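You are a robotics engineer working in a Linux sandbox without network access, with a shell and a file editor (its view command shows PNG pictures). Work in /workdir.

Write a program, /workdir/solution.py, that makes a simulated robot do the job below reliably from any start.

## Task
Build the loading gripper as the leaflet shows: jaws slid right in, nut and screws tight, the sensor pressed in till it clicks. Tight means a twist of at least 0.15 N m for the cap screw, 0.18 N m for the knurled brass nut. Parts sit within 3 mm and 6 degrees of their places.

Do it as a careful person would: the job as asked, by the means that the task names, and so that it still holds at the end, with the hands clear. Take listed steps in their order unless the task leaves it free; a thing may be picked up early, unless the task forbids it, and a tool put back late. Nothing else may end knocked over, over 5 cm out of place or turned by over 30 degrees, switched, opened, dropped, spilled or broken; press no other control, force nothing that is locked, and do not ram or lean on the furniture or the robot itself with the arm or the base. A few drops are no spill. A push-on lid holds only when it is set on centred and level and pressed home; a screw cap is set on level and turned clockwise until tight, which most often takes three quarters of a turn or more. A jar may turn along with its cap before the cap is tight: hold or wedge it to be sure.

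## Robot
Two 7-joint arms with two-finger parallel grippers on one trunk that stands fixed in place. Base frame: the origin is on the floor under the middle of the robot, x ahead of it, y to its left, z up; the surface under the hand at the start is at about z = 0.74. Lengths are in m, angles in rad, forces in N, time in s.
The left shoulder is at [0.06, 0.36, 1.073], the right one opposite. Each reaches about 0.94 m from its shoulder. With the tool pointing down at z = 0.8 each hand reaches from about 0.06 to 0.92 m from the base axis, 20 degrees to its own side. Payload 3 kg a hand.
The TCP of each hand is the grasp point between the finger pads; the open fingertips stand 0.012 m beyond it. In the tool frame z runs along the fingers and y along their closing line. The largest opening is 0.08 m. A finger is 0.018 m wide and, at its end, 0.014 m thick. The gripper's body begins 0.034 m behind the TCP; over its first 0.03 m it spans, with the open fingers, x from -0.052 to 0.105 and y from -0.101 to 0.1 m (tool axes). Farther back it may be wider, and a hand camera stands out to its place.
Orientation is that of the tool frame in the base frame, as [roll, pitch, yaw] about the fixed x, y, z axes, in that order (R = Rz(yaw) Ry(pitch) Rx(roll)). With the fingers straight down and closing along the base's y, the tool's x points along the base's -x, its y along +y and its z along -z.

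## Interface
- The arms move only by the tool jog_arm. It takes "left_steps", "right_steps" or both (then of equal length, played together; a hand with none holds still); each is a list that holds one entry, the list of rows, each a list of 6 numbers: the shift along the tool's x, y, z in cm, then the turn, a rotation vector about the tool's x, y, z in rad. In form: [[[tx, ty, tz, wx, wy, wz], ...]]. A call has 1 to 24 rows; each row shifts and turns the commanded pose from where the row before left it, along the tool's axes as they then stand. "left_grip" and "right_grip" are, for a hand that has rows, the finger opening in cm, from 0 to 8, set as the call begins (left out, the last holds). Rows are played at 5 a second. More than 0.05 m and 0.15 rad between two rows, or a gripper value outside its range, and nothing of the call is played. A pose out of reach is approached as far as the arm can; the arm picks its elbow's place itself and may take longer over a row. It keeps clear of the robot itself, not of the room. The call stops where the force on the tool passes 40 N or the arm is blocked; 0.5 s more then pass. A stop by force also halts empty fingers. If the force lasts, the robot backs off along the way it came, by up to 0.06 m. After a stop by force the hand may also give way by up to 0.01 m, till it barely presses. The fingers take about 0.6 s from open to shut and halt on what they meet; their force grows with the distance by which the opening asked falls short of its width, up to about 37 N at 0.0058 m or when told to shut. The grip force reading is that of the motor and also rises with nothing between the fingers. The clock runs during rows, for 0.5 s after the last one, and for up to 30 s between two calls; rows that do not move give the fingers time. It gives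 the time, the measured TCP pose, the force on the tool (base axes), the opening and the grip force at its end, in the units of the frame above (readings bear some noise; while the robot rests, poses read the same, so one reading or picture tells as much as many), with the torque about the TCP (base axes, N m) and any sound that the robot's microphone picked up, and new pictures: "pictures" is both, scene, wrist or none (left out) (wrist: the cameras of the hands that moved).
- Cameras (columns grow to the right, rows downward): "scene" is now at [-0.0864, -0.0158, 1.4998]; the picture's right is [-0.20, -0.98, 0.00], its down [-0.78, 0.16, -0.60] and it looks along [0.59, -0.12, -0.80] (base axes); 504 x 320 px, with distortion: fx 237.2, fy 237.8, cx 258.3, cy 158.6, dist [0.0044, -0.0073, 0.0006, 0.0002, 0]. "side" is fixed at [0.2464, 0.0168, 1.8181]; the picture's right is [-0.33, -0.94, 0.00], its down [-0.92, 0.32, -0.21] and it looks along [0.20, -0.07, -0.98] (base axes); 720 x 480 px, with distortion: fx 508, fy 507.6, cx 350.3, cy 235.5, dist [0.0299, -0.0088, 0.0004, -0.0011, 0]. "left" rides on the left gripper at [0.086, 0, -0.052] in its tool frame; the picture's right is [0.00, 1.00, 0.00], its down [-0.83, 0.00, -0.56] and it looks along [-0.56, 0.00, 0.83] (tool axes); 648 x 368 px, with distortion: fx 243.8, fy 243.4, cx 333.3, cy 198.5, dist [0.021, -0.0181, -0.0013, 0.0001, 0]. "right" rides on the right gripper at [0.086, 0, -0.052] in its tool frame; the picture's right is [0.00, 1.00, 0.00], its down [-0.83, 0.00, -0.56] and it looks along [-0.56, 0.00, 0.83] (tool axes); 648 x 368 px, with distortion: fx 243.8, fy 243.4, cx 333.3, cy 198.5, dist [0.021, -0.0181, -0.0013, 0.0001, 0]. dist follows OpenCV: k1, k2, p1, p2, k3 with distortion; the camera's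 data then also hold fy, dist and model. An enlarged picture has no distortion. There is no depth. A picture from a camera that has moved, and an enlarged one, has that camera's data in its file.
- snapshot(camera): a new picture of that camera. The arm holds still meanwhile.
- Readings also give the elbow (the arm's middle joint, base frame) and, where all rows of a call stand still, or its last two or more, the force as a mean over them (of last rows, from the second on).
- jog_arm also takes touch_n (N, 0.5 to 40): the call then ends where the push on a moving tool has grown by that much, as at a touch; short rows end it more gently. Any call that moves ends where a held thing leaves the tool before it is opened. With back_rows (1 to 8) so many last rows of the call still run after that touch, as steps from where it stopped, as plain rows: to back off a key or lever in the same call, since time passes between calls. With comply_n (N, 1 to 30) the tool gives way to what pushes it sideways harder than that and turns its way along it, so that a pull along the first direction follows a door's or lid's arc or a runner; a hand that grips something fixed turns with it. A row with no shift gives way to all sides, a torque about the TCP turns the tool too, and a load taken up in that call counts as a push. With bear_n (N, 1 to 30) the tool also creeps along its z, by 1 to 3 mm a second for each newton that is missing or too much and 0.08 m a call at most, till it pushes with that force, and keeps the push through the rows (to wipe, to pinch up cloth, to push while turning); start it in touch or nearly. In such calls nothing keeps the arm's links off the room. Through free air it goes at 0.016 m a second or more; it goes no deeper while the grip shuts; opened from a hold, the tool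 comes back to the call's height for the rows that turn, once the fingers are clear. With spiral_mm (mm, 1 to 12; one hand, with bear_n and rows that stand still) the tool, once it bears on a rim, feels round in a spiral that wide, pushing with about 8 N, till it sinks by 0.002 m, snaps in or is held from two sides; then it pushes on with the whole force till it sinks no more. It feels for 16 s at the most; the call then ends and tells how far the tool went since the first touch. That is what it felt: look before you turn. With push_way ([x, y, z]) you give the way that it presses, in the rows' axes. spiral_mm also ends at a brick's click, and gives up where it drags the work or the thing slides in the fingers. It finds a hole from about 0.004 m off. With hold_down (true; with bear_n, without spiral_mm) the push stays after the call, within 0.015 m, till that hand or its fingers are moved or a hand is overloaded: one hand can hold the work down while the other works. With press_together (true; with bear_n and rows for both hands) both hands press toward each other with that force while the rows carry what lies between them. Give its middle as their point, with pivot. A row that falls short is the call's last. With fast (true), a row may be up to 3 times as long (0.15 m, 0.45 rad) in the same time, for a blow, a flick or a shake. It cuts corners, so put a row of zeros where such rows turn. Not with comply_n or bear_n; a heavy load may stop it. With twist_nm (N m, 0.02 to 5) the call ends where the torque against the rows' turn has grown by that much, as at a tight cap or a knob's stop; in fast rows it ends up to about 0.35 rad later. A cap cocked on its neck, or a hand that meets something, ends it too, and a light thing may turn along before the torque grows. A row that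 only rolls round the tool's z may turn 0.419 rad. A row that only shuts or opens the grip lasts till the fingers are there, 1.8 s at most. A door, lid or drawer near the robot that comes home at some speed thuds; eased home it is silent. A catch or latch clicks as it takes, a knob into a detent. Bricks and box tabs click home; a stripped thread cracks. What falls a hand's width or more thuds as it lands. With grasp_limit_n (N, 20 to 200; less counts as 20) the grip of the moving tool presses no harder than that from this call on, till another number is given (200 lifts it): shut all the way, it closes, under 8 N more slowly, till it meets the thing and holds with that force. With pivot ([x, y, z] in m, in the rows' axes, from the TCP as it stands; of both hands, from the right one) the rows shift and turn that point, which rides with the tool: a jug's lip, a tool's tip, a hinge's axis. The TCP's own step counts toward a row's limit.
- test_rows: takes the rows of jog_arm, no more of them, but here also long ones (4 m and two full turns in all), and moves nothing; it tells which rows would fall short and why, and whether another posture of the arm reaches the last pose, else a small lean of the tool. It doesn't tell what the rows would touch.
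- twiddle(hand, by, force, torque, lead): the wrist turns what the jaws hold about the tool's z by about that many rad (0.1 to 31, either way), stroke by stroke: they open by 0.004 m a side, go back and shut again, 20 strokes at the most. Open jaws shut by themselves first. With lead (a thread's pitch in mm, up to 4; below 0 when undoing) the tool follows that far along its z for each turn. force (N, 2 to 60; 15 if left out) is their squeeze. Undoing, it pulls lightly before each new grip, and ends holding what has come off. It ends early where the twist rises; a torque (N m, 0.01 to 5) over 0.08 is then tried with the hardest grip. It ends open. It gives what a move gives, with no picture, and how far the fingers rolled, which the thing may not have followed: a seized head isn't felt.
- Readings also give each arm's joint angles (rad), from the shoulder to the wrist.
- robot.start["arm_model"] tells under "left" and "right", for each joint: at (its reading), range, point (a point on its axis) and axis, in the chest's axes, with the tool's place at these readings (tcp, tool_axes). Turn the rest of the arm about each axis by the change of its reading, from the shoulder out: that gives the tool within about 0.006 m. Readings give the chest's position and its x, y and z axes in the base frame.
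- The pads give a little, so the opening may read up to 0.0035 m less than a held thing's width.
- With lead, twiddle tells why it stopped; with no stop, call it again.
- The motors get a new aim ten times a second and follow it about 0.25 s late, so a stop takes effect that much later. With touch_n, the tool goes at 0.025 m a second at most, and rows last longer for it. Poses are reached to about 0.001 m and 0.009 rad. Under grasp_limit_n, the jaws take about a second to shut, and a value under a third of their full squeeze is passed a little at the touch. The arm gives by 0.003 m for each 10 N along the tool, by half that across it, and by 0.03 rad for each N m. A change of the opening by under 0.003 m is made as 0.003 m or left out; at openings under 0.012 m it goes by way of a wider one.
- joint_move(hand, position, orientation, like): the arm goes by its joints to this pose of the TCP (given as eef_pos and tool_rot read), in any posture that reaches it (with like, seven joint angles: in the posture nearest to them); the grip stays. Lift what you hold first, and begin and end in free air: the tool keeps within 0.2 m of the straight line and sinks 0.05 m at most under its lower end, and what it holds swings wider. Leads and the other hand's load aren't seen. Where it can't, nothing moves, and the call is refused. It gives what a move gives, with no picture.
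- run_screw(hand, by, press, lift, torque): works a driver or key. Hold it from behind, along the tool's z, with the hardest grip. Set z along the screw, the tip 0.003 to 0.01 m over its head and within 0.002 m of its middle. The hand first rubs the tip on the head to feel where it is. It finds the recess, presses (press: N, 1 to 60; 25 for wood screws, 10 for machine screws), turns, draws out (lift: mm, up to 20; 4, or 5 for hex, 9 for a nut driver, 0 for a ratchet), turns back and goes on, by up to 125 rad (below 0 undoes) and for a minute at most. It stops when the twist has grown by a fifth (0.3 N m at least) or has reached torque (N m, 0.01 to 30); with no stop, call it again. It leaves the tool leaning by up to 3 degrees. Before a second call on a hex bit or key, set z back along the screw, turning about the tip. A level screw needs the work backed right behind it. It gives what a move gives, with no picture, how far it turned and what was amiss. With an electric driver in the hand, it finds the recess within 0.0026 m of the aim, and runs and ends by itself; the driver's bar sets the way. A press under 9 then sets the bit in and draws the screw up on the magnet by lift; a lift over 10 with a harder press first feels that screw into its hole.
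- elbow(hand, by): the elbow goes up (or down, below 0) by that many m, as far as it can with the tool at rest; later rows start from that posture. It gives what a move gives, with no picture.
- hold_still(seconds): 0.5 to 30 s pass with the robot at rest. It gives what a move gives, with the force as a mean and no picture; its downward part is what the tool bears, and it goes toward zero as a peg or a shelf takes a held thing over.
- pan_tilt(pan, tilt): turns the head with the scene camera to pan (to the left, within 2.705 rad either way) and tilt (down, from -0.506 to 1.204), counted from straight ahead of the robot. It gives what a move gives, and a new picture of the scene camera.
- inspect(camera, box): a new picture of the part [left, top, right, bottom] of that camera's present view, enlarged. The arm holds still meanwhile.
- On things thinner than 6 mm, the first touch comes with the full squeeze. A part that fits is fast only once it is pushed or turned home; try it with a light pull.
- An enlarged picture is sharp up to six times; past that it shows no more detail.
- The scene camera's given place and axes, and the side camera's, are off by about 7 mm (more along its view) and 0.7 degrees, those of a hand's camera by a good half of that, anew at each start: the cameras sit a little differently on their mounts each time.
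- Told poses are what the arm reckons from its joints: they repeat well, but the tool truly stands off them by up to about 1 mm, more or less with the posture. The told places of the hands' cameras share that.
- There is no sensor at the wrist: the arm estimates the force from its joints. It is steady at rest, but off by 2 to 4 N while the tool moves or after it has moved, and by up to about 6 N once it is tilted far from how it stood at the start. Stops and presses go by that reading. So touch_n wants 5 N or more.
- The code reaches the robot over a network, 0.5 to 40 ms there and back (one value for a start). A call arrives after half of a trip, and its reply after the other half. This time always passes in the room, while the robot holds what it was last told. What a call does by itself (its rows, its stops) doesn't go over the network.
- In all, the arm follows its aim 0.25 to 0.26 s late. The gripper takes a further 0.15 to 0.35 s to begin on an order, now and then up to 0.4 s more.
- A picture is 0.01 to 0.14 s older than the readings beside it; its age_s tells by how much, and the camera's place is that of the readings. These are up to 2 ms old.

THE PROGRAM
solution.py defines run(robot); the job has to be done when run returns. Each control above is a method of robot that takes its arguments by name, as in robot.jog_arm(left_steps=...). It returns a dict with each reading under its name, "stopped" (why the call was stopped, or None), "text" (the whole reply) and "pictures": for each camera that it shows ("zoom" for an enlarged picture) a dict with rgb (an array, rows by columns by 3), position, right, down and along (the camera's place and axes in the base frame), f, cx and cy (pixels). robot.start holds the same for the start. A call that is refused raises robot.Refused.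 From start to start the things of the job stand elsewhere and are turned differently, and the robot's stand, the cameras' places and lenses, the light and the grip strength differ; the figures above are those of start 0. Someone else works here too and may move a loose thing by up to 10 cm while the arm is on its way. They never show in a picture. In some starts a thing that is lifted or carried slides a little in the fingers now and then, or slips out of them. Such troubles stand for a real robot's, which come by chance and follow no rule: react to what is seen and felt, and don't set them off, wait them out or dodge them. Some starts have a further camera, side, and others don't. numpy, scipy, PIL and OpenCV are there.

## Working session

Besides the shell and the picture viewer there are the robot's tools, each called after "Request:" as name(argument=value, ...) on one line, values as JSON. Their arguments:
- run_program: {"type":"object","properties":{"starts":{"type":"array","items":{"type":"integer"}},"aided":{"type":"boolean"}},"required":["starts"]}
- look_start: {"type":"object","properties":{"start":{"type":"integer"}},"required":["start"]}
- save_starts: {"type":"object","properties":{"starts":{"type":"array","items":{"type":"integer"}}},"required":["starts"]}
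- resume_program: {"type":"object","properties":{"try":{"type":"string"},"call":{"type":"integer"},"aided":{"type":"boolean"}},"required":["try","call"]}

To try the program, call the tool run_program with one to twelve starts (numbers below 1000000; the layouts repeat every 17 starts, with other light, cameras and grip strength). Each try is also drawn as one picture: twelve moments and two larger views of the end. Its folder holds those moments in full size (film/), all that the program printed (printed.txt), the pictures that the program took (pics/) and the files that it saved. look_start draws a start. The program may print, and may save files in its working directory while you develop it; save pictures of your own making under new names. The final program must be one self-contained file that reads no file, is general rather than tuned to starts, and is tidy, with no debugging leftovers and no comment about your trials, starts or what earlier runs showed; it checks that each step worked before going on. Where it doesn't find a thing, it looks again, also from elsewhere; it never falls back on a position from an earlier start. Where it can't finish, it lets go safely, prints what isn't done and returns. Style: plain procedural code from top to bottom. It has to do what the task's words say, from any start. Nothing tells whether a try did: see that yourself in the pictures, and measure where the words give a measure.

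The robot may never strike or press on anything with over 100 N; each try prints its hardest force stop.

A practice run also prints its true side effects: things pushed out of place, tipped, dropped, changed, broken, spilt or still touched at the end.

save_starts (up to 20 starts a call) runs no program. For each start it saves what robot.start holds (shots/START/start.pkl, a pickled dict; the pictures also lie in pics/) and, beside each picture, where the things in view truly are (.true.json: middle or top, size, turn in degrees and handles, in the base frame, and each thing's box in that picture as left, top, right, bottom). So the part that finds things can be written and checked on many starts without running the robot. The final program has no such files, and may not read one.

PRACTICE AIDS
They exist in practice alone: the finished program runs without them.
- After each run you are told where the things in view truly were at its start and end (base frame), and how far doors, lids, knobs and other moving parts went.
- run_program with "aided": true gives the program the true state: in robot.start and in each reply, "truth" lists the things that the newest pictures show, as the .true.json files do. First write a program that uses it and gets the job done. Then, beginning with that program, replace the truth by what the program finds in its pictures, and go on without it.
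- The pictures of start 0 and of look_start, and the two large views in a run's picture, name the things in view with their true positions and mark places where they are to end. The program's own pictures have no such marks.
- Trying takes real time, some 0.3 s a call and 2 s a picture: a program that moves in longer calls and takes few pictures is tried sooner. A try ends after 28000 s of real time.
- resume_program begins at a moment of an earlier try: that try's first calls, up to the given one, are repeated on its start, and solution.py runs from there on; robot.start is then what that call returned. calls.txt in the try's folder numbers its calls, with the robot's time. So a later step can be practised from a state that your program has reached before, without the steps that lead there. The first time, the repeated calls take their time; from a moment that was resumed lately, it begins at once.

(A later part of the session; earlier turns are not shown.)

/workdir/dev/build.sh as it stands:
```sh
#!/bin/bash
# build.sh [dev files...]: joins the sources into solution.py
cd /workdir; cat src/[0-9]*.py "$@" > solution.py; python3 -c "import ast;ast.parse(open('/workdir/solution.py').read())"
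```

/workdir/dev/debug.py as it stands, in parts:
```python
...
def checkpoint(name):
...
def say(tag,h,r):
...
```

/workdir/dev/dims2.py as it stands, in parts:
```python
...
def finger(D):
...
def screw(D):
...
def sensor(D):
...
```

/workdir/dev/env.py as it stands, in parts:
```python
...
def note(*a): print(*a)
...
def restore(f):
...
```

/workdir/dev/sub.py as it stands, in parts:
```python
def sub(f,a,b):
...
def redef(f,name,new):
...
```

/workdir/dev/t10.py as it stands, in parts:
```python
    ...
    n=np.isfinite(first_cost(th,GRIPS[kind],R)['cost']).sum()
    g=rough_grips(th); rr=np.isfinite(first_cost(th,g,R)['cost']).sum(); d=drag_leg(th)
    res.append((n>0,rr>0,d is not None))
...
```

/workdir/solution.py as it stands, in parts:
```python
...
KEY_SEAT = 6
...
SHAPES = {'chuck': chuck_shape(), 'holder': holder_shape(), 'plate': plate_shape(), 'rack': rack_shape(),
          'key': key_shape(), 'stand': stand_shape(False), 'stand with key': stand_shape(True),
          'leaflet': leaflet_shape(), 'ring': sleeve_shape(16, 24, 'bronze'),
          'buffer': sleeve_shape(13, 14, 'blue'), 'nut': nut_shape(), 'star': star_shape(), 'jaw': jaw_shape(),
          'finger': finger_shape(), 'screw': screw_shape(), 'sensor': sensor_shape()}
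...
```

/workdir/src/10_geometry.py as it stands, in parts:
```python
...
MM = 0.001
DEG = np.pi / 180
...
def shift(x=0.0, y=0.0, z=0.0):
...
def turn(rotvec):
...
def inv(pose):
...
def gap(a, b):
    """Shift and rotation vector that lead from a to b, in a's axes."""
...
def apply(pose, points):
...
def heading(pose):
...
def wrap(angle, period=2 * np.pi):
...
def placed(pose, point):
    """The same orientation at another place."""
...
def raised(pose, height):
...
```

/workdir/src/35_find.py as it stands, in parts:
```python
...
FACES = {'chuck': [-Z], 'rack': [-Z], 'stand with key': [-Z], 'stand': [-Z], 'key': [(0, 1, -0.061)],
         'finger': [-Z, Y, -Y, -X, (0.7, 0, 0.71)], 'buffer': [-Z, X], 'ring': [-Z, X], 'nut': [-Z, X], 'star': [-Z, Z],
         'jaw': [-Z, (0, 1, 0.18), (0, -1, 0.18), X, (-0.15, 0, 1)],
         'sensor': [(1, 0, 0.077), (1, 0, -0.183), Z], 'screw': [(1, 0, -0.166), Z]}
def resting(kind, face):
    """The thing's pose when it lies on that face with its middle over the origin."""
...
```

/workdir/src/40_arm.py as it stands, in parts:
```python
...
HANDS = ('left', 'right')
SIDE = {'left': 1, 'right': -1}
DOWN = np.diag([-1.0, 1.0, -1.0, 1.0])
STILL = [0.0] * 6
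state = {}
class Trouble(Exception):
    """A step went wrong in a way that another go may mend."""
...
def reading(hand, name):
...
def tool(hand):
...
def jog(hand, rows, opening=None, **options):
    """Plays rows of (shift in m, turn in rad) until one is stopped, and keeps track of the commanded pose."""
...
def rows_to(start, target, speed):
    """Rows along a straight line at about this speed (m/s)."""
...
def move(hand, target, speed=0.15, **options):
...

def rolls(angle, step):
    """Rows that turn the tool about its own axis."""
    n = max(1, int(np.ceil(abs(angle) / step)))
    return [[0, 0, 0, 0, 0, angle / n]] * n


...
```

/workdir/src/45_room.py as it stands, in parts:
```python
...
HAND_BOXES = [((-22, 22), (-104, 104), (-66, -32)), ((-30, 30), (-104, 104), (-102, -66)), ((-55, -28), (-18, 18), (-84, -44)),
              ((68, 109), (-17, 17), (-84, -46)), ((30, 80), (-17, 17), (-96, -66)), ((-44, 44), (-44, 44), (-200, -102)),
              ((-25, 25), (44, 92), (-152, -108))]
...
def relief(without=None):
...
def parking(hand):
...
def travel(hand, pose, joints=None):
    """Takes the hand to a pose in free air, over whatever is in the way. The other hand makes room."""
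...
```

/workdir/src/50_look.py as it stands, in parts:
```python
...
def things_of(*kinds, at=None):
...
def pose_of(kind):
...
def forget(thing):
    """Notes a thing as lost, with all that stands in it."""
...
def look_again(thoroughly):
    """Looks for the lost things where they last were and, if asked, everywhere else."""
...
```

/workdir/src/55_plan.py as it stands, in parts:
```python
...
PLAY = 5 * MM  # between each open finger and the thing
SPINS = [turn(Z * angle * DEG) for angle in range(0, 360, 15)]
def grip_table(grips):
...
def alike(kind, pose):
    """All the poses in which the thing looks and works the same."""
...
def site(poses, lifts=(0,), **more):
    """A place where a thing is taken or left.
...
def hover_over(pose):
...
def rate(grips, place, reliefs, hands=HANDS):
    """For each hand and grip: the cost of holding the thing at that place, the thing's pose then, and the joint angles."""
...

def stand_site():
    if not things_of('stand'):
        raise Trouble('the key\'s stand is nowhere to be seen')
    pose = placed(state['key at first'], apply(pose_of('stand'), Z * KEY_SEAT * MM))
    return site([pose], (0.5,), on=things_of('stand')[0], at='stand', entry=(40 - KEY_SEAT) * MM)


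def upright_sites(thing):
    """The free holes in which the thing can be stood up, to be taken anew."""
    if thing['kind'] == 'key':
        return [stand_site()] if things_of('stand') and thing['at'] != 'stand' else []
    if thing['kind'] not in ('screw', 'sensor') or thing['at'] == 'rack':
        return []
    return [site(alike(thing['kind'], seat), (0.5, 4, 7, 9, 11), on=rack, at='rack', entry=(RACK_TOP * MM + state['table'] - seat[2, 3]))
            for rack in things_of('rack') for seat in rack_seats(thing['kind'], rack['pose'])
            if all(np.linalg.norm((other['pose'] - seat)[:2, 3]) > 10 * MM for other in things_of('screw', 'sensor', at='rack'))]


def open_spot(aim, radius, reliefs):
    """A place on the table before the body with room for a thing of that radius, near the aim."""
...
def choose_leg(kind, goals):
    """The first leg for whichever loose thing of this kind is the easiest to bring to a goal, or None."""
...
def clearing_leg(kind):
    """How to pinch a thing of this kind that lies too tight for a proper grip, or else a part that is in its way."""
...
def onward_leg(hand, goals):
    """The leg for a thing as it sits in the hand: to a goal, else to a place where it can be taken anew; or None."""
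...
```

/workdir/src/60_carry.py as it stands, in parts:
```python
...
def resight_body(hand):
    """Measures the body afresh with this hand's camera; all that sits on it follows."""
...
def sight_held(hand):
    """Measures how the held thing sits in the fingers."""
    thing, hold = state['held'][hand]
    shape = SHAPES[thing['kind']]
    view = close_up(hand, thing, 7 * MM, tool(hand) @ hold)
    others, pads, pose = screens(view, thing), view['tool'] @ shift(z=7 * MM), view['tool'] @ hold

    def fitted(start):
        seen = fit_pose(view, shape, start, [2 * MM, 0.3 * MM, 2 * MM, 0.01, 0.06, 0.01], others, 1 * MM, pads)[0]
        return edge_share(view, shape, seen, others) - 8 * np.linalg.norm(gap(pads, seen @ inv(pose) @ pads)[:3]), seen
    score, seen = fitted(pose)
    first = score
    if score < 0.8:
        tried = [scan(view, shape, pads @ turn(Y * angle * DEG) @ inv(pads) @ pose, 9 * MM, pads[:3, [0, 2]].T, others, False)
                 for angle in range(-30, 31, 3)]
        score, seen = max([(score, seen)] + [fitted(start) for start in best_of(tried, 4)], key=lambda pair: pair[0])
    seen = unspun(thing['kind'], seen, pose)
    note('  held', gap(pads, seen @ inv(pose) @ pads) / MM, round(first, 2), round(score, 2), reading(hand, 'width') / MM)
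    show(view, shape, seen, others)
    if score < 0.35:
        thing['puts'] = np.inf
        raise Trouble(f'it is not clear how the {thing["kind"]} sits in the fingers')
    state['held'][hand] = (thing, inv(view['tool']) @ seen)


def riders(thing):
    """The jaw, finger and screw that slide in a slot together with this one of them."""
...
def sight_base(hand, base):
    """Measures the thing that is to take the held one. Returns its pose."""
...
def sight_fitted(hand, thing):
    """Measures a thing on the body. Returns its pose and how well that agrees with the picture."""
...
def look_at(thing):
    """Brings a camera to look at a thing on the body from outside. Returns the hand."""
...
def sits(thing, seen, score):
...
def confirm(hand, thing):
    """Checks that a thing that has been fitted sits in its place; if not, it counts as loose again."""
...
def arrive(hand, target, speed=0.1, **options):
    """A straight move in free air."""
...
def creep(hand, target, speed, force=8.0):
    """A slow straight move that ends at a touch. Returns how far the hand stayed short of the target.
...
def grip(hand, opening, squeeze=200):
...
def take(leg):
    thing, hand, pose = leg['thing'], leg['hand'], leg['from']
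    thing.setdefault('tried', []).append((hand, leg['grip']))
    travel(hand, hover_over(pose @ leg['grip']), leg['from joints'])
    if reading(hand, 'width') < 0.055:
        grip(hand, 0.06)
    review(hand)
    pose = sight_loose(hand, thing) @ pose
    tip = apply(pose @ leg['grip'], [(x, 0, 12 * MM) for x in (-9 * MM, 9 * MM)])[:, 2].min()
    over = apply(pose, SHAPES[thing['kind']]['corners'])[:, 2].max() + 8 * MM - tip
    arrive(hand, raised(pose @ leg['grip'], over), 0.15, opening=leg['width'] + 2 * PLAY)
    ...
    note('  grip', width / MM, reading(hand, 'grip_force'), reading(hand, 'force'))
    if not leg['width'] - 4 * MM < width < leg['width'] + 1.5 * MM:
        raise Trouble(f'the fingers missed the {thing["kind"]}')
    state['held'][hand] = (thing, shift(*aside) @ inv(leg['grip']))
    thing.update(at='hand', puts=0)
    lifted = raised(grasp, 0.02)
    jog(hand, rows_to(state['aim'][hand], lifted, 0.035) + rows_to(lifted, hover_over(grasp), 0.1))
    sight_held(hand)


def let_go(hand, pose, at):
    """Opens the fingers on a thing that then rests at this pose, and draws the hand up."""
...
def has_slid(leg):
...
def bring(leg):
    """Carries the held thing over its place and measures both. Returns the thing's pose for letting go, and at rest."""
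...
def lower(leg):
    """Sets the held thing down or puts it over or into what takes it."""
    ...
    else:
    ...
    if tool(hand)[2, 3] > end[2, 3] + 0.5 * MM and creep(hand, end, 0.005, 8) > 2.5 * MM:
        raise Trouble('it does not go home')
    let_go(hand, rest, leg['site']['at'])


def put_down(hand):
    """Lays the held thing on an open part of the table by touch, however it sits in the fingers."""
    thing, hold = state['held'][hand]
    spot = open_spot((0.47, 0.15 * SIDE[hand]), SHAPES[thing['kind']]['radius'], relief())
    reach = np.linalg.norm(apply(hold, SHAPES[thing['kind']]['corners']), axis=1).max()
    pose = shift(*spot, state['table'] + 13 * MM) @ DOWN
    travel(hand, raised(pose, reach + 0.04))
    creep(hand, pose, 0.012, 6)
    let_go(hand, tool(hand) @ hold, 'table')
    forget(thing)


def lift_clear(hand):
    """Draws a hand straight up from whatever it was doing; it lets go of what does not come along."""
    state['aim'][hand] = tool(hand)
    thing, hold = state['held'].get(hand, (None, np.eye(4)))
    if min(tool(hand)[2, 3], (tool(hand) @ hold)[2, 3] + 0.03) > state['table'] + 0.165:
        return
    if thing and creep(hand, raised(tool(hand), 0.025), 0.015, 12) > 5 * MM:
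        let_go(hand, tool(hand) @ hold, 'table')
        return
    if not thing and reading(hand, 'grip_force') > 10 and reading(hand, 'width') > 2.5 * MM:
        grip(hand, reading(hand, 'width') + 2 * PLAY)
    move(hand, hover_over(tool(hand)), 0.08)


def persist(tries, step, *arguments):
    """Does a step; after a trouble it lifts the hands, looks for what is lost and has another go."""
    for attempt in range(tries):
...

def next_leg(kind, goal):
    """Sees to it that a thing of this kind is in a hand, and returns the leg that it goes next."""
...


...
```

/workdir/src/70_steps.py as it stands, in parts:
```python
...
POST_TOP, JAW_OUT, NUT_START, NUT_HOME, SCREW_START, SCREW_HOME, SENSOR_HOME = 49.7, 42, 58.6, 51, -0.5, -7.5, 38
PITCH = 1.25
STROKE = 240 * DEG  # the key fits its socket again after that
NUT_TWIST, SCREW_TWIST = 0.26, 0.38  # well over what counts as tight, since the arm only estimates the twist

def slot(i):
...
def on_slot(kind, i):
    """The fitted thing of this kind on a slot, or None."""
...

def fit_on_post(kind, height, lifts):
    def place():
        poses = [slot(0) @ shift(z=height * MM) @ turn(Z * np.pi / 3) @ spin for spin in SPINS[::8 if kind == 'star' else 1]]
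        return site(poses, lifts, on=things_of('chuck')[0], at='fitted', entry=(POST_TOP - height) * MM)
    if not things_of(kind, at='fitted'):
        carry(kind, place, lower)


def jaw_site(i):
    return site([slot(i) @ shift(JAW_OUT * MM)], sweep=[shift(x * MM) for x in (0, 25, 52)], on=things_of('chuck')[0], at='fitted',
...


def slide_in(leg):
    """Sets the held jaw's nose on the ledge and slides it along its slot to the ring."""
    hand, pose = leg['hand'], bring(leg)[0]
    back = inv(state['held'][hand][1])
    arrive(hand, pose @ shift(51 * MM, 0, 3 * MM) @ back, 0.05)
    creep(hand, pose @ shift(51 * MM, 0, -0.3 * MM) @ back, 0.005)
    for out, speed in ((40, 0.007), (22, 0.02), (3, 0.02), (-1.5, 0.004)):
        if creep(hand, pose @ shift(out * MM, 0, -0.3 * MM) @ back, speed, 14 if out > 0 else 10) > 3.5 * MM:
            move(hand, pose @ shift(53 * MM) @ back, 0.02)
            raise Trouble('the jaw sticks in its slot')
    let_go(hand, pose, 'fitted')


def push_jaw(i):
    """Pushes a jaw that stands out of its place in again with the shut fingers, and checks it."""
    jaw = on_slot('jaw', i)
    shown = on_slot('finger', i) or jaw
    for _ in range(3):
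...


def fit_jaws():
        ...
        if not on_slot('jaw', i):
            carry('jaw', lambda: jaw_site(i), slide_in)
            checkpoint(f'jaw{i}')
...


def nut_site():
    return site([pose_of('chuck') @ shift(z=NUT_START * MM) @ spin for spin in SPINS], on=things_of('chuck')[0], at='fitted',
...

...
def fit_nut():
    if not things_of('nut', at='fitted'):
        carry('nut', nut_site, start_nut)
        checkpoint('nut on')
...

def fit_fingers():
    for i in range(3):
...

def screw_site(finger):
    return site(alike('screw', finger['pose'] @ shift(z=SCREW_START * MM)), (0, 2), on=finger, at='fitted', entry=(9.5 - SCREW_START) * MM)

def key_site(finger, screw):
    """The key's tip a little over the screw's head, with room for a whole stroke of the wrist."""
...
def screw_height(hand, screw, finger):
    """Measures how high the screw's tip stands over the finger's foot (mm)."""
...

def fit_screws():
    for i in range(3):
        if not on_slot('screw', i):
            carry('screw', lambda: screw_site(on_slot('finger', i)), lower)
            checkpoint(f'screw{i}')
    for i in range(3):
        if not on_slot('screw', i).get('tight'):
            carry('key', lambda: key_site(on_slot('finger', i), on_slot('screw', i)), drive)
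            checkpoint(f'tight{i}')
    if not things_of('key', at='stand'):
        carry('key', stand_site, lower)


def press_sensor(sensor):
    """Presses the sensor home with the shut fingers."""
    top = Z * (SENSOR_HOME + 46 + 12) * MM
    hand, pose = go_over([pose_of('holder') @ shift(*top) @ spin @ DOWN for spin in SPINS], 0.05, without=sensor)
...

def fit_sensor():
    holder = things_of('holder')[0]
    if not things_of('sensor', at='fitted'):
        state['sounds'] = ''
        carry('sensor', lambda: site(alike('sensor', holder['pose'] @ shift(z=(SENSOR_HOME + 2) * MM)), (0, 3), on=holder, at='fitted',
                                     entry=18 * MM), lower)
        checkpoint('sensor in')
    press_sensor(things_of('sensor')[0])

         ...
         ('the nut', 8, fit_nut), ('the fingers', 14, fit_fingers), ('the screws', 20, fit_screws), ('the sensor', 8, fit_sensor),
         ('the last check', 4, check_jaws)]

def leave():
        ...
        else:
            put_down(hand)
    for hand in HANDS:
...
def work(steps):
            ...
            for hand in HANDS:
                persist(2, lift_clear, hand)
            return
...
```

```bash
cd /workdir && python3 - <<'E'
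exec(open('dev/sub.py').read())
redef('55','rough_grips','''
def rough_grip(pose, cloud):
    """Centres the fingers on the points of a thing between them. Returns the tool pose, the width and a cost, or None."""
    x, y, z = apply(inv(pose), cloud).T
    share = np.mean((np.abs(x) < 8 * MM) & (z > -6 * MM) & (z < 11 * MM))
    if share < 0.08:
        return None
    between = (np.abs(x) < 11 * MM) & (z < 14 * MM)
    low, high = y[between].min(), y[between].max()
    behind, palm = np.c_[x, y - (low + high) / 2, z][z < -29 * MM, None], np.array(HAND_BOXES) * MM
    if high - low > 0.066 or ((behind > palm[..., 0] - 3 * MM) & (behind < palm[..., 1] + 3 * MM)).all(2).any():
        return None
    wedge = abs(x[between & (y < low + 1 * MM)].mean() + x[between & (y > high - 1 * MM)].mean())  # would be squeezed out
    cost = 0.5 / share ** 0.5 + 80 * abs(x.mean()) + 40 * (high - low) + 500 * max(0, wedge - 8 * MM)
    return pose @ shift(y=(low + high) / 2), np.ceil((high - low) / (2 * MM)) * 2 * MM, cost


def rough_grips(thing):
    """Ways to pinch whatever part of a thing is at hand: good enough to take it out of a tight place."""
    shape, grips = SHAPES[thing['kind']], []
    cloud = apply(thing['pose'], np.vstack([shape['cloud'], shape['edges'][::4, :3]]))
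    for tilt in np.arange(-30, 61, 10) * DEG:
        lowest = state['table'] + 12 * MM * np.cos(tilt) + 9 * MM * abs(np.sin(tilt))
        for height in np.arange(lowest + 1.5 * MM, cloud[:, 2].max() + 9 * MM, 4 * MM):
            for yaw in np.arange(0, 360, 10) * DEG:
                axes, leaning = shift(*cloud.mean(0)[:2], height) @ turn(Z * yaw), turn(Y * tilt) @ DOWN
                grips += [rough_grip(axes @ shift(along * MM) @ leaning, cloud) for along in range(-20, 21, 5)]
    return grip_table([(inv(thing['pose']) @ pose, width, cost) for pose, width, cost in filter(None, grips)])
''')
redef('55','go_over','''
def go_over(poses, height, width=0.0, without=None, hands=HANDS, **more):
    """Takes the hand that does it most easily to that height over one of these tool poses. Returns the hand and the pose."""
    rating = rate(grip_table([(np.eye(4), width, 0)]), site(poses, **more), relief(without), hands)
    costs = rating['cost'][:, 0] + [0.5 * (np.linalg.norm(gap(tool(hand), parking(hand))[:3]) < 0.05) for hand in HANDS]
    if not np.isfinite(costs.min()):
        raise Trouble('no hand can get there')
    h = costs.argmin()
    travel(HANDS[h], raised(rating['pose'][h, 0], height), rating['joints'][h, 0])
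    return HANDS[h], rating['pose'][h, 0]
''')
sub('60',"""    if not leg['width'] - 4 * MM < width < leg['width'] + 1.5 * MM:
""","""    if not (2.5 * MM if 'rough' in leg else leg['width'] - 4 * MM) < width < leg['width'] + 1.5 * MM:
""")
sub('60',"""    thing.update(at='hand', puts=0)
""","""    thing.update(at='hand', puts=np.inf if 'rough' in leg else 0)
""")
sub('60',"""rows_to(lifted, hover_over(grasp), 0.1))
    sight_held(hand)
""","""rows_to(lifted, hover_over(grasp), 0.1))
""")
redef('60','put_down','''
def put_down(hand):
    """Lays the held thing on an open part of the table by touch, if it can with the same face down as before."""
    thing, hold = state['held'][hand]
    spot = [*open_spot((0.47, 0.15 * SIDE[hand]), SHAPES[thing['kind']]['radius'], relief()), state['table'] + 13 * MM]
    above = np.linalg.norm(apply(hold, SHAPES[thing['kind']]['corners']), axis=1).max() + 0.03
    try:
        poses = [placed(spin @ thing['pose'] @ inv(hold), spot) for spin in SPINS]
        pose = go_over(poses, above, float(reading(hand, 'width')), hands=[hand], lifts=range(0, 32, 3))[1]
    except Trouble:
        pose = placed(DOWN, spot)
        travel(hand, raised(pose, above))
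    creep(hand, pose, 0.012, 6)
    let_go(hand, tool(hand) @ hold, 'table')
    forget(thing)
''')
redef('60','lift_clear','''
def lift_clear(hand):
    """Draws a hand straight up from whatever it was doing; it lets go of what is held fast."""
    state['aim'][hand] = start = tool(hand)
    thing, hold = state['held'].get(hand, (None, np.eye(4)))
    if min(start[2, 3], (start @ hold)[2, 3] + 0.03) > state['table'] + 0.165:
        return
    if thing and creep(hand, raised(start, 0.025), 0.015, 12) > 5 * MM and tool(hand)[2, 3] < start[2, 3] + 0.01:
        move(hand, start, 0.02)
        thing['puts'] = np.inf
        let_go(hand, start @ hold, 'table')
        return
    if not thing and reading(hand, 'grip_force') > 10 and reading(hand, 'width') > 2.5 * MM:
        grip(hand, reading(hand, 'width') + 2 * PLAY)
    move(hand, hover_over(tool(hand)), 0.08)
''')
sub('60',"        thing['puts'] = np.inf\n        let_go(hand, start","        let_go(hand, start")
redef('60','next_leg','''
def pick_up(kind, goals):
    """Takes a thing of this kind, or one that is in its way. Returns the leg if the thing sits in the hand as planned."""
    look_again(thoroughly=False)
    if all(thing['at'] == 'fitted' for thing in things_of(kind)):
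        look_again(thoroughly=True)
    if all(thing['at'] == 'fitted' for thing in things_of(kind)):
        raise Trouble(f'a {kind} is nowhere to be seen')
    leg = choose_leg(kind, goals) or clearing_leg(kind)
    take(leg)
    if 'rough' not in leg:
        sight_held(leg['hand'])
        return None if has_slid(leg) else leg


def go_on_with(hand, kind, goals):
    """The next leg for the thing in this hand; if there is none, or too many have failed, the thing is put down."""
    thing = state['held'][hand][0]
    if thing['puts'] < 5:
        sight_held(hand)
        leg = onward_leg(hand, goals if thing['puts'] < 3 and thing['kind'] == kind else [])
        if leg:
            return leg
    put_down(hand)
''')
redef('60','carry','''
def carry(kind, places, put):
    """Takes a thing of this kind to one of its places, by way of others if it has to be taken anew, and fits it by put."""
    for _ in range(9):
        goals = places()
        leg = go_on_with(*state['held'], kind, goals) if state['held'] else pick_up(kind, goals)
        if not leg:
            continue
        thing = state['held'][leg['hand']][0]
        thing['puts'] += 1
        if any(leg['site'] is goal for goal in goals):
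            put(leg)
            if thing['at'] == 'fitted':
                confirm(leg['hand'], thing)
            thing.update(puts=0, tried=[])
            return
        lower(leg)
    raise Trouble(f'the {kind} does not get to its place')
''')
sub('60',"""        raise Trouble('it does not go home')
    let_go(hand, rest, leg['site']['at'])
""","""        raise Trouble('it does not go home')
    thing = state['held'][hand][0]
    let_go(hand, rest, leg['site']['at'])
    if 'then' in leg['site']:
        forget(thing)
""")
sub('55',"    return site([pose], (0.5,), on=things_of('stand')[0], at='stand', entry=(40 - KEY_SEAT) * MM)","    return [site([pose], (0.5,), on=things_of('stand')[0], at='stand', entry=(40 - KEY_SEAT) * MM)]")
sub('55',"def stand_site():","def stand_sites():")
sub('55',"return [stand_site()] if","return stand_sites() if")
sub('40','''def rolls(angle, step):
    """Rows that turn the tool about its own axis."""
    n = max(1, int(np.ceil(abs(angle) / step)))
    return [[0, 0, 0, 0, 0, angle / n]] * n''','''def rolls(angle, step, axis=Z):
    """Rows that turn the tool about an axis of its own."""
    n = max(1, int(np.ceil(abs(angle) / (step if axis is Z else min(step, 0.14)))))
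    return [np.r_[0, 0, 0, axis * angle / n]] * n''')
# ---- steps
sub('70',"STROKE = 240 * DEG  # the key fits its socket again after that\n","STROKES = ((240, 0), (120, 3), (60, 6))  # turns (degrees) after which the key fits its socket again, and their costs\n")
redef('70','fit_on_post','''
def fit_on_post(kind, height, lifts):
    def places():
        poses = [slot(0) @ shift(z=height * MM) @ turn(Z * np.pi / 3) @ spin for spin in SPINS[::8 if kind == 'star' else 1]]
        return [site(poses, lifts, on=things_of('chuck')[0], at='fitted', entry=(POST_TOP - height) * MM)]
    if not things_of(kind, at='fitted'):
        carry(kind, places, lower)
''')
redef('70','jaw_site','''
def jaw_sites(i):
    return [site([slot(i) @ shift(JAW_OUT * MM)], sweep=[shift(x * MM) for x in (0, 25, 52)], on=things_of('chuck')[0], at='fitted',
                 entry=0, above=0.08)]
''')
sub('70',"jaw_site(i), slide_in","jaw_sites(i), slide_in")
redef('70','slide_in','''
def slide_in(leg):
    """Sets the held jaw's nose on the ledge and slides it along its slot to the ring; each go at another height."""
    hand, pose = leg['hand'], bring(leg)[0]
    jaw, hold = state['held'][hand]
    height = (-0.4, 0.0, 0.5)[jaw['puts'] % 3]

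    def at(out, higher=0.0):
        return pose @ shift(out * MM, 0, (height + higher) * MM) @ inv(hold)
    arrive(hand, at(51, 3), 0.05)
    creep(hand, at(51), 0.005)
    for out, speed in ((40, 0.007), (22, 0.02), (3, 0.02), (-1.5, 0.004)):
        if creep(hand, at(out), speed, 14 if out > 0 else 10) > 3.5 * MM:
            creep(hand, at(53, 0.4), 0.008, 20)
            raise Trouble('the jaw sticks in its slot')
    let_go(hand, pose, 'fitted')
''')
redef('70','stands_out','') if 'stands_out' in open('src/70_steps.py').read() else 0
redef('70','push_jaw','''
def stands_out(thing):
    """How far a jaw, or the finger on it, stands out of its place along the slot."""
    return (thing['pose'] - pose_of('chuck'))[:3, 3] @ thing['pose'][:3, 0] - (JAW_OUT + 6 * (thing['kind'] == 'finger')) * MM


def push_jaw(i):
    """Pushes a jaw that stands out of its place in again with the shut fingers, and checks it."""
    shown = on_slot('finger', i) or on_slot('jaw', i)
    for _ in range(3):
        out = stands_out(shown)
        note('jaw', i, 'out', out / MM)
        if out < 1.4 * MM:
            return
        behind = slot(i) @ shift((JAW_OUT + 26 + 4) * MM + out, 0, 17 * MM)
        poses = [behind @ turn(Y * tilt * DEG) @ shift(9 * MM) @ turn(Z * yaw) @ DOWN @ shift(z=-12 * MM) for tilt in (0, 20) for yaw in (0, np.pi)]
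        poses += [behind @ shift(14.5 * MM) @ turn(Z * yaw) @ turn(Y * tilt * DEG) @ DOWN @ shift(z=-12 * MM)
                  for tilt in (0, -20, 20) for yaw in (-np.pi / 2, np.pi / 2)]
        hand, pose = go_over([shift(*slot(i)[:3, 0] * 5 * MM) @ pose for pose in poses], 0.07, lifts=(0, 5) if shown['kind'] == 'jaw' else (0, 7, 14),
                             sweep=[np.eye(4)])
        arrive(hand, raised(pose, 0.03), opening=0)
        if creep(hand, pose, 0.02) > 2 * MM:
            raise Trouble('the fingers do not get behind the jaw')
        creep(hand, shift(*-slot(i)[:3, 0] * (out + 11 * MM)) @ pose, 0.005, 10)
        move(hand, pose, 0.03)
        move(hand, hover_over(pose))
        for thing in riders(shown):
            thing['pose'] = shift(*-slot(i)[:3, 0] * out) @ thing['pose']
        sight_base(look_at(shown), shown)
    raise Trouble('a jaw does not stay in')
''')
E
python3 - <<'E'
exec(open('/workdir/dev/env.py').read())
for n in (2,4,8):
  restore(f'/workdir/runs/035_start{n}/screw2.pkl')
  for i in range(3):
    behind = slot(i) @ shift((JAW_OUT + 26 + 4+2) * MM, 0, 17 * MM); R=relief(); out=[]
    for tilt in (-20,0,20,35):
      for yaw in (0,np.pi):
        p=behind @ turn(Y * tilt * DEG) @ shift(9 * MM) @ turn(Z * yaw) @ DOWN @ shift(z=-12 * MM)
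        r=rate(grip_table([(np.eye(4),0,0)]),site([p],(0,7,14)),R); out.append((tilt,round(yaw),r['cost'].min().round(1)))
    print(n,i,[(a,b,float(c)) for a,b,c in out if np.isfinite(c)])
E
```

```text
2 0 [(0, 0, 1.6), (0, 3, 1.9), (20, 0, 0.6), (20, 3, 0.7), (35, 0, 1.1), (35, 3, 1.1)]
2 1 [(0, 0, 1.7), (0, 3, 2.0), (20, 0, 0.6), (20, 3, 0.7), (35, 0, 1.0), (35, 3, 1.1)]
2 2 [(0, 0, 1.7), (0, 3, 1.9), (20, 0, 0.6), (20, 3, 0.7), (35, 0, 1.1), (35, 3, 1.5)]
4 0 [(0, 0, 1.6), (0, 3, 1.9), (20, 0, 0.6), (20, 3, 0.6), (35, 0, 1.1), (35, 3, 1.1)]
4 1 [(0, 0, 2.3), (0, 3, 2.5), (20, 0, 1.2), (20, 3, 1.3), (35, 0, 1.5), (35, 3, 1.7)]
4 2 [(0, 0, 1.6), (0, 3, 1.9), (20, 0, 0.7), (20, 3, 0.7), (35, 0, 2.4), (35, 3, 2.3)]
8 0 [(0, 0, 2.3), (0, 3, 2.5), (20, 0, 1.3), (20, 3, 1.2), (35, 0, 1.7), (35, 3, 1.6)]
8 1 [(0, 0, 1.8), (0, 3, 2.0), (20, 0, 0.7), (20, 3, 0.7), (35, 0, 1.0), (35, 3, 1.1)]
8 2 [(0, 0, 1.8), (0, 3, 2.3), (20, 0, 1.4), (20, 3, 1.3)]
```

```bash
cd /workdir && python3 - <<'E'
exec(open('dev/sub.py').read())
redef('70','push_jaw','''
def push_jaw(i):
    """Pushes a jaw that stands out of its place in again with the shut fingers, and checks it."""
    shown = on_slot('finger', i) or on_slot('jaw', i)
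    for _ in range(3):
        out = stands_out(shown)
        note('jaw', i, 'out', out / MM)
        if out < 1.4 * MM:
            return
        behind = slot(i) @ shift((JAW_OUT + 26 + 4) * MM + out, 0, 17 * MM)
        poses = [behind @ turn(Y * tilt * DEG) @ shift(9 * MM, 0, 12 * MM) @ spin @ DOWN for tilt in (0, 20) for spin in SPINS[::12]]
        hand, pose = go_over(poses, 0.07, lifts=(0, 5) if shown['kind'] == 'jaw' else (0, 7, 14))
        arrive(hand, raised(pose, 0.03), opening=0)
        if creep(hand, pose, 0.02) > 2 * MM:
            raise Trouble('the fingers do not get behind the jaw')
        creep(hand, shift(*-slot(i)[:3, 0] * (out + 6 * MM)) @ pose, 0.005, 10)
        move(hand, pose, 0.03)
        move(hand, hover_over(pose))
        for thing in riders(shown):
            thing['pose'] = shift(*-slot(i)[:3, 0] * out) @ thing['pose']
        sight_base(look_at(shown), shown)
    raise Trouble('a jaw does not stay in')
''')
redef('70','nut_site','''
def nut_sites():
    return [site([pose_of('chuck') @ shift(z=NUT_START * MM) @ spin for spin in SPINS], on=things_of('chuck')[0], at='fitted',
                 entry=4 * MM, sweep=[turn(-Z * angle) for angle in (0, 1.0, 2.0, 3.1)], centred=True)]
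''')
sub('70',"carry('nut', nut_site, start_nut)","carry('nut', nut_sites, start_nut)")
redef('70','fit_fingers','''
def finger_sites(jaw):
    return [site([jaw['pose'] @ shift(6 * MM, 0, 27 * MM)], (0.2,), on=jaw, at='fitted', entry=7 * MM)]


def fit_fingers():
    for i in range(3):
        if not on_slot('finger', i):
            carry('finger', lambda: finger_sites(on_slot('jaw', i)), lower)
            checkpoint(f'finger{i}')
''')
redef('70','screw_site','''
def screw_sites(finger):
    return [site(alike('screw', finger['pose'] @ shift(z=SCREW_START * MM)), (0, 2), on=finger, at='fitted', entry=(9.5 - SCREW_START) * MM)]
''')
redef('70','key_site','''
def key_sites(finger, screw):
    """The key's tip a little over the screw's head, with room for a stroke; a leaning hand reaches farther but turns less."""
    tip = shift(*finger['pose'][:2, 3], screw['pose'][2, 3] + 30 * MM)
    return [site([tip @ spin for spin in SPINS], on=finger, screw=screw, at='screw', entry=0, above=0.03, centred=not cost, cost=cost,
                 stroke=stroke * DEG, sweep=[turn(-Z * angle * DEG) for angle in np.linspace(0, stroke, 5)]) for stroke, cost in STROKES]
''')
redef('70','drive','''
def turn_key(hand, angle, step, axis):
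    """One stroke with the key pressed on the screw. Returns whether the screw withstood the twist, also when tried slowly."""
    tip = state['held'][hand][1][:3, 3].tolist()
    jog(hand, [STILL] * 5, bear_n=7, push_way=axis.tolist())
    if not jog(hand, rolls(angle, step, axis), bear_n=7, push_way=axis.tolist(), pivot=tip, twist_nm=SCREW_TWIST)['stopped']:
        return False
    jog(hand, rolls(-0.15, 0.05, axis), pivot=tip)
    stopped = jog(hand, rolls(0.45, 0.02, axis), pivot=tip, twist_nm=SCREW_TWIST)['stopped']
    jog(hand, rolls(-0.12, 0.05, axis), pivot=tip)
    return 'torque' in (stopped or '')


def drive(leg):
    """Runs a screw home with the held key, stroke by stroke, and leaves its jaw pushed in."""
    hand, (finger, screw, stroke, centred) = leg['hand'], map(leg['site'].get, ('on', 'screw', 'stroke', 'centred'))
    pose = bring(leg)[0]
    start = turn(Z * heading(tool(hand) @ DOWN)) @ DOWN if centred else pose @ inv(state['held'][hand][1])
    axis, tip = Z if centred else -start[2, :3], state['held'][hand][1][:3, 3]
    for count in range(round(68 / stroke)):
        if count % round(17 / stroke) == 0:
            height = screw_height(hand, screw, finger)
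        arrive(hand, placed(start, apply(finger['pose'], Z * (max(height, SCREW_HOME) + 26) * MM)) @ shift(*-tip), 0.04)
        tight = turn_key(hand, stroke, 0.41 if height > SCREW_HOME + 1.6 else 0.18, axis)
        note('  stroke', count, round(height, 1), (inv(finger['pose']) @ tool(hand) @ shift(*tip))[:3, 3] / MM, reading(hand, 'joint angles')[6], tight)
        if tight:
            move(hand, shift(*-finger['pose'][:3, 0] * (max(stands_out(finger), 0) + 1.2 * MM)) @ state['aim'][hand], 0.004)
        height -= PITCH * stroke / (2 * np.pi)
        turned = wrap(heading(start @ inv(tool(hand))) - stroke / 2) + stroke / 2
        clear = (apply(finger['pose'], Z * (max(height, SCREW_HOME) + 34) * MM) - apply(tool(hand), tip))[2]
        jog(hand, [np.r_[-axis * clear / 2, 0, 0, 0]] * 2 + [STILL] + rolls(-turned, 0.41, axis), pivot=tip.tolist())
        state['aim'][hand] = tool(hand)
        if tight:
            break
    move(hand, raised(tool(hand), 0.02), 0.05)
    screw['tight'] = screw_height(hand, screw, finger) < SCREW_HOME + 0.8 and tight
    if not screw['tight']:
        raise Trouble('the screw is not tight yet')
''')
redef('70','fit_screws','''
def fit_screws():
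    for i in range(3):
        if not on_slot('screw', i):
            carry('screw', lambda: screw_sites(on_slot('finger', i)), lower)
            checkpoint(f'screw{i}')
    for i in range(3):
        if not on_slot('screw', i).get('tight'):
            carry('key', lambda: key_sites(on_slot('finger', i), on_slot('screw', i)), drive)
            checkpoint(f'tight{i}')


def return_key():
    if not things_of('key', at='stand'):
        carry('key', stand_sites, lower)
''')
redef('70','press_sensor','''
def clicked():
    return 'snap' in state['sounds'] or 'click' in state['sounds']


def press_sensor(sensor):
    """Presses the sensor home with the shut fingers, harder if it does not click."""
    top = Z * (SENSOR_HOME + 46 + 12) * MM
    hand, pose = go_over([pose_of('holder') @ shift(*top) @ spin @ DOWN for spin in SPINS], 0.05, without=sensor)
    resight_body(hand)
    pose = placed(pose, apply(pose_of('holder'), top))
    for force in (22, 33):
        if not clicked():
            arrive(hand, raised(pose, 0.008), 0.04, opening=0)
            say('  press', hand, move(hand, raised(pose, -0.018), 0.004, touch_n=force))
            move(hand, raised(pose, 0.012), 0.03)
    move(hand, hover_over(pose), opening=0.06)
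    sensor['pose'] = pose_of('holder') @ shift(z=SENSOR_HOME * MM)
    seen, score = sight_fitted(hand, sensor)
    if not sits(sensor, seen, score) or not (clicked() or gap(sensor['pose'], seen)[2] < 0.4 * MM):
        state['sounds'] = ''
        raise Trouble('the sensor has not clicked home')


def sensor_sites():
    holder = things_of('holder')[0]
    return [site(alike('sensor', holder['pose'] @ shift(z=(SENSOR_HOME + 2) * MM)), (0, 3), on=holder, at='fitted', entry=18 * MM)]
''')
redef('70','fit_sensor','''
def fit_sensor():
    if not things_of('sensor', at='fitted'):
        carry('sensor', sensor_sites, lower)
        state['sounds'] = ''
        checkpoint('sensor in')
    press_sensor(things_of('sensor')[0])
''')
sub('70',"""         ('the last check', 4, check_jaws)]""","""         ('checking the jaws', 4, check_jaws), ('putting the key back', 6, return_key)]""")
sub('70',"carry('key', stand_site, lower)","return_key()")
E
dev/build.sh dev/debug.py; cat > dev/t11.py <<'E'
exec(open('/workdir/dev/env.py').read())
GO={'jaw':lambda:jaw_sites(1),'finger':lambda:finger_sites(on_slot('jaw',1)),'screw':lambda:screw_sites(on_slot('finger',1)),'sensor':sensor_sites,'nut':nut_sites,
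    'key':lambda:key_sites(on_slot('finger',1),on_slot('screw',1))}
def post(kind,height,lifts): return lambda:[site([slot(0)@shift(z=height*MM)@turn(Z*np.pi/3)@s for s in SPINS[::8 if kind=='star' else 1]],lifts,on=things_of('chuck')[0],at='fitted',entry=0)]
GO.update(ring=post('ring',0,(0.5,4,6,8,10)),buffer=post('buffer',24,(0.5,4)),star=post('star',38,(0.3,)))
CP={'ring':'finding_the_parts','jaw':'jaw0','buffer':'the_jaws','star':'the_buffer','nut':'the_star','finger':'finger0','screw':'screw0','key':'screw2','sensor':'screw2'}
def chainof(kind,th):
    for i in range(5):
        t0=time.time(); goals=GO[kind](); leg=choose_leg(kind,goals)
        if not leg: print('   !!! none',round(time.time()-t0)); return
        th=leg['thing']; s=leg['site']
        if any(s is g for g in goals): print('      ok',round(time.time()-t0),s.get('stroke','')); th.update(at='fitted',pose=placed(leg['to'],[*leg['to'][:2,3],s['poses'][0][2,3]])); return
        th['pose']=s['then']['poses'][0] if 'then' in s else placed(leg['to'],[*leg['to'][:2,3],s['poses'][0][2,3]]); th['at']=s['at']; print('      ->',th['pose'][2,:3],'then' in s,round(time.time()-t0))
if __name__=='__main__':
  for kind in sys.argv[1:]:
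    for face in FACES[kind][kind not in('key','screw','sensor'):]:
        restore(f'/workdir/runs/035_start2/{CP[kind]}.pkl'); state['things']=[t for t in state['things'] if t['kind']!=kind or t['at']=='fitted']
        spot=open_spot((0.45,0.2),0.04,relief()); th={'kind':kind,'at':'table','pose':shift(*spot,0.74)@turn(Z*0.6)@resting(kind,face)}; state['things'].append(th)
        print(kind,face,spot); chainof(kind,th)
E
(python3 dev/t11.py jaw ring buffer nut star > v/o1.txt 2>&1 &  python3 dev/t11.py finger key screw sensor > v/o2.txt 2>&1; wait); cat v/o1.txt v/o2.txt | cut -c1-130
```

```text
jaw (0, 1, 0.18) [0.42 0.17]
plan jaw right to table 9.01 [0.42  0.17  0.751] tilts [40, 35] grip [ 0.    -6.062 18.5  ]
      -> [0. 0. 1.] True 8
plan jaw left to fitted 0.31 [0.53  0.24  0.757] tilts [0, 0] grip [ 0.  0. 28.]
      ok 0 
jaw (0, -1, 0.18) [0.42 0.17]
plan jaw right to table 12.02 [0.42  0.17  0.751] tilts [5, 5] grip [ 0.     6.761 13.188]
      -> [ 0.     0.984 -0.177] False 7
plan jaw left to table 7.49 [0.53  0.24  0.751] tilts [25, 50] grip [ 0.     6.761 16.812]
      -> [0. 0. 1.] True 7
plan jaw left to fitted 0.31 [0.53  0.24  0.757] tilts [0, 0] grip [ 0.  0. 28.]
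      ok 0 
jaw [1. 0. 0.] [0.42 0.17]
   !!! none 0
jaw (-0.15, 0, 1) [0.42 0.17]
   !!! none 8
ring [1. 0. 0.] [0.319 0.07 ]
plan ring left to fitted 3.99 [0.319 0.07  0.756] tilts [45, 45] grip [ 4.95  0.   21.95]
      ok 2 
buffer [1. 0. 0.] [0.479 0.18 ]
plan buffer left to fitted 3.69 [0.479 0.18  0.753] tilts [45, 45] grip [-4.95  0.   12.45]
      ok 1 
nut [1. 0. 0.] [0.479 0.18 ]
   !!! none 2
star [0. 0. 1.] [0.479 0.18 ]
   !!! none 1
finger [0. 1. 0.] [0.449 0.2  ]
plan finger left to table 13.46 [0.449 0.2   0.751] tilts [0, 0] grip [-3. -7.  5.]
      -> [ 0. -1.  0.] False 6
plan finger left to table 13.47 [0.479 0.22  0.751] tilts [0, 0] grip [-3. -7.  5.]
      -> [ 0. -1.  0.] False 6
plan finger left to table 13.47 [0.479 0.22  0.751] tilts [0, 0] grip [-3. -7.  5.]
      -> [ 0. -1.  0.] False 6
plan finger left to table 13.47 [0.479 0.22  0.751] tilts [0, 0] grip [-3. -7.  5.]
      -> [ 0. -1.  0.] False 6
plan finger left to table 13.47 [0.479 0.22  0.751] tilts [0, 0] grip [-3. -7.  5.]
      -> [ 0. -1.  0.] False 6
finger [-0. -1. -0.] [0.449 0.2  ]
plan finger right to table 13.32 [0.449 0.2   0.751] tilts [0, 0] grip [-3.  7.  5.]
      -> [0. 1. 0.] False 6
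plan finger right to table 13.31 [0.479 0.22  0.751] tilts [0, 0] grip [-3.  7.  5.]
      -> [0. 1. 0.] False 6
plan finger right to table 13.31 [0.479 0.22  0.751] tilts [0, 0] grip [-3.  7.  5.]
      -> [0. 1. 0.] False 6
plan finger right to table 13.31 [0.479 0.22  0.751] tilts [0, 0] grip [-3.  7.  5.]
      -> [0. 1. 0.] False 6
plan finger right to table 13.31 [0.479 0.22  0.751] tilts [0, 0] grip [-3.  7.  5.]
      -> [0. 1. 0.] False 6
finger [-1. -0. -0.] [0.449 0.2  ]
plan finger left to table 11.78 [0.449 0.2   0.764] tilts [45, 45] grip [12.485  0.     7.621]
      -> [1. 0. 0.] False 6
plan finger left to fitted 5.25 [0.479 0.22  0.764] tilts [60, 30] grip [ 7.5    0.    11.562]
      ok 0 
finger (0.7, 0, 0.71) [0.449 0.2  ]
   !!! none 6
key (0, 1, -0.061) [0.449 0.2  ]
plan key right to screw 8.6 [0.449 0.2   0.747] tilts [27, 60] grip [ 0.    -6.928 99.4  ]
      ok 21 2.0943951023931953
screw (1, 0, -0.166) [0.449 0.2  ]
plan screw left to fitted 2.73 [0.449 0.2   0.746] tilts [21, 60] grip [ 7.794  0.    25.5  ]
      ok 2 
screw [0. 0. 1.] [0.449 0.2  ]
   !!! none 38
sensor (1, 0, 0.077) [0.449 0.2  ]
plan sensor left to fitted 3.02 [0.449 0.2   0.75 ] tilts [42, 53] grip [-8.69   0.    37.996]
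      ok 2 
sensor (1, 0, -0.183) [0.449 0.2  ]
plan sensor left to fitted 2.19 [0.449 0.2   0.75 ] tilts [42, 38] grip [-4.261  0.    42.553]
      ok 2 
sensor [0. 0. 1.] [0.449 0.2  ]
   !!! none 0
```

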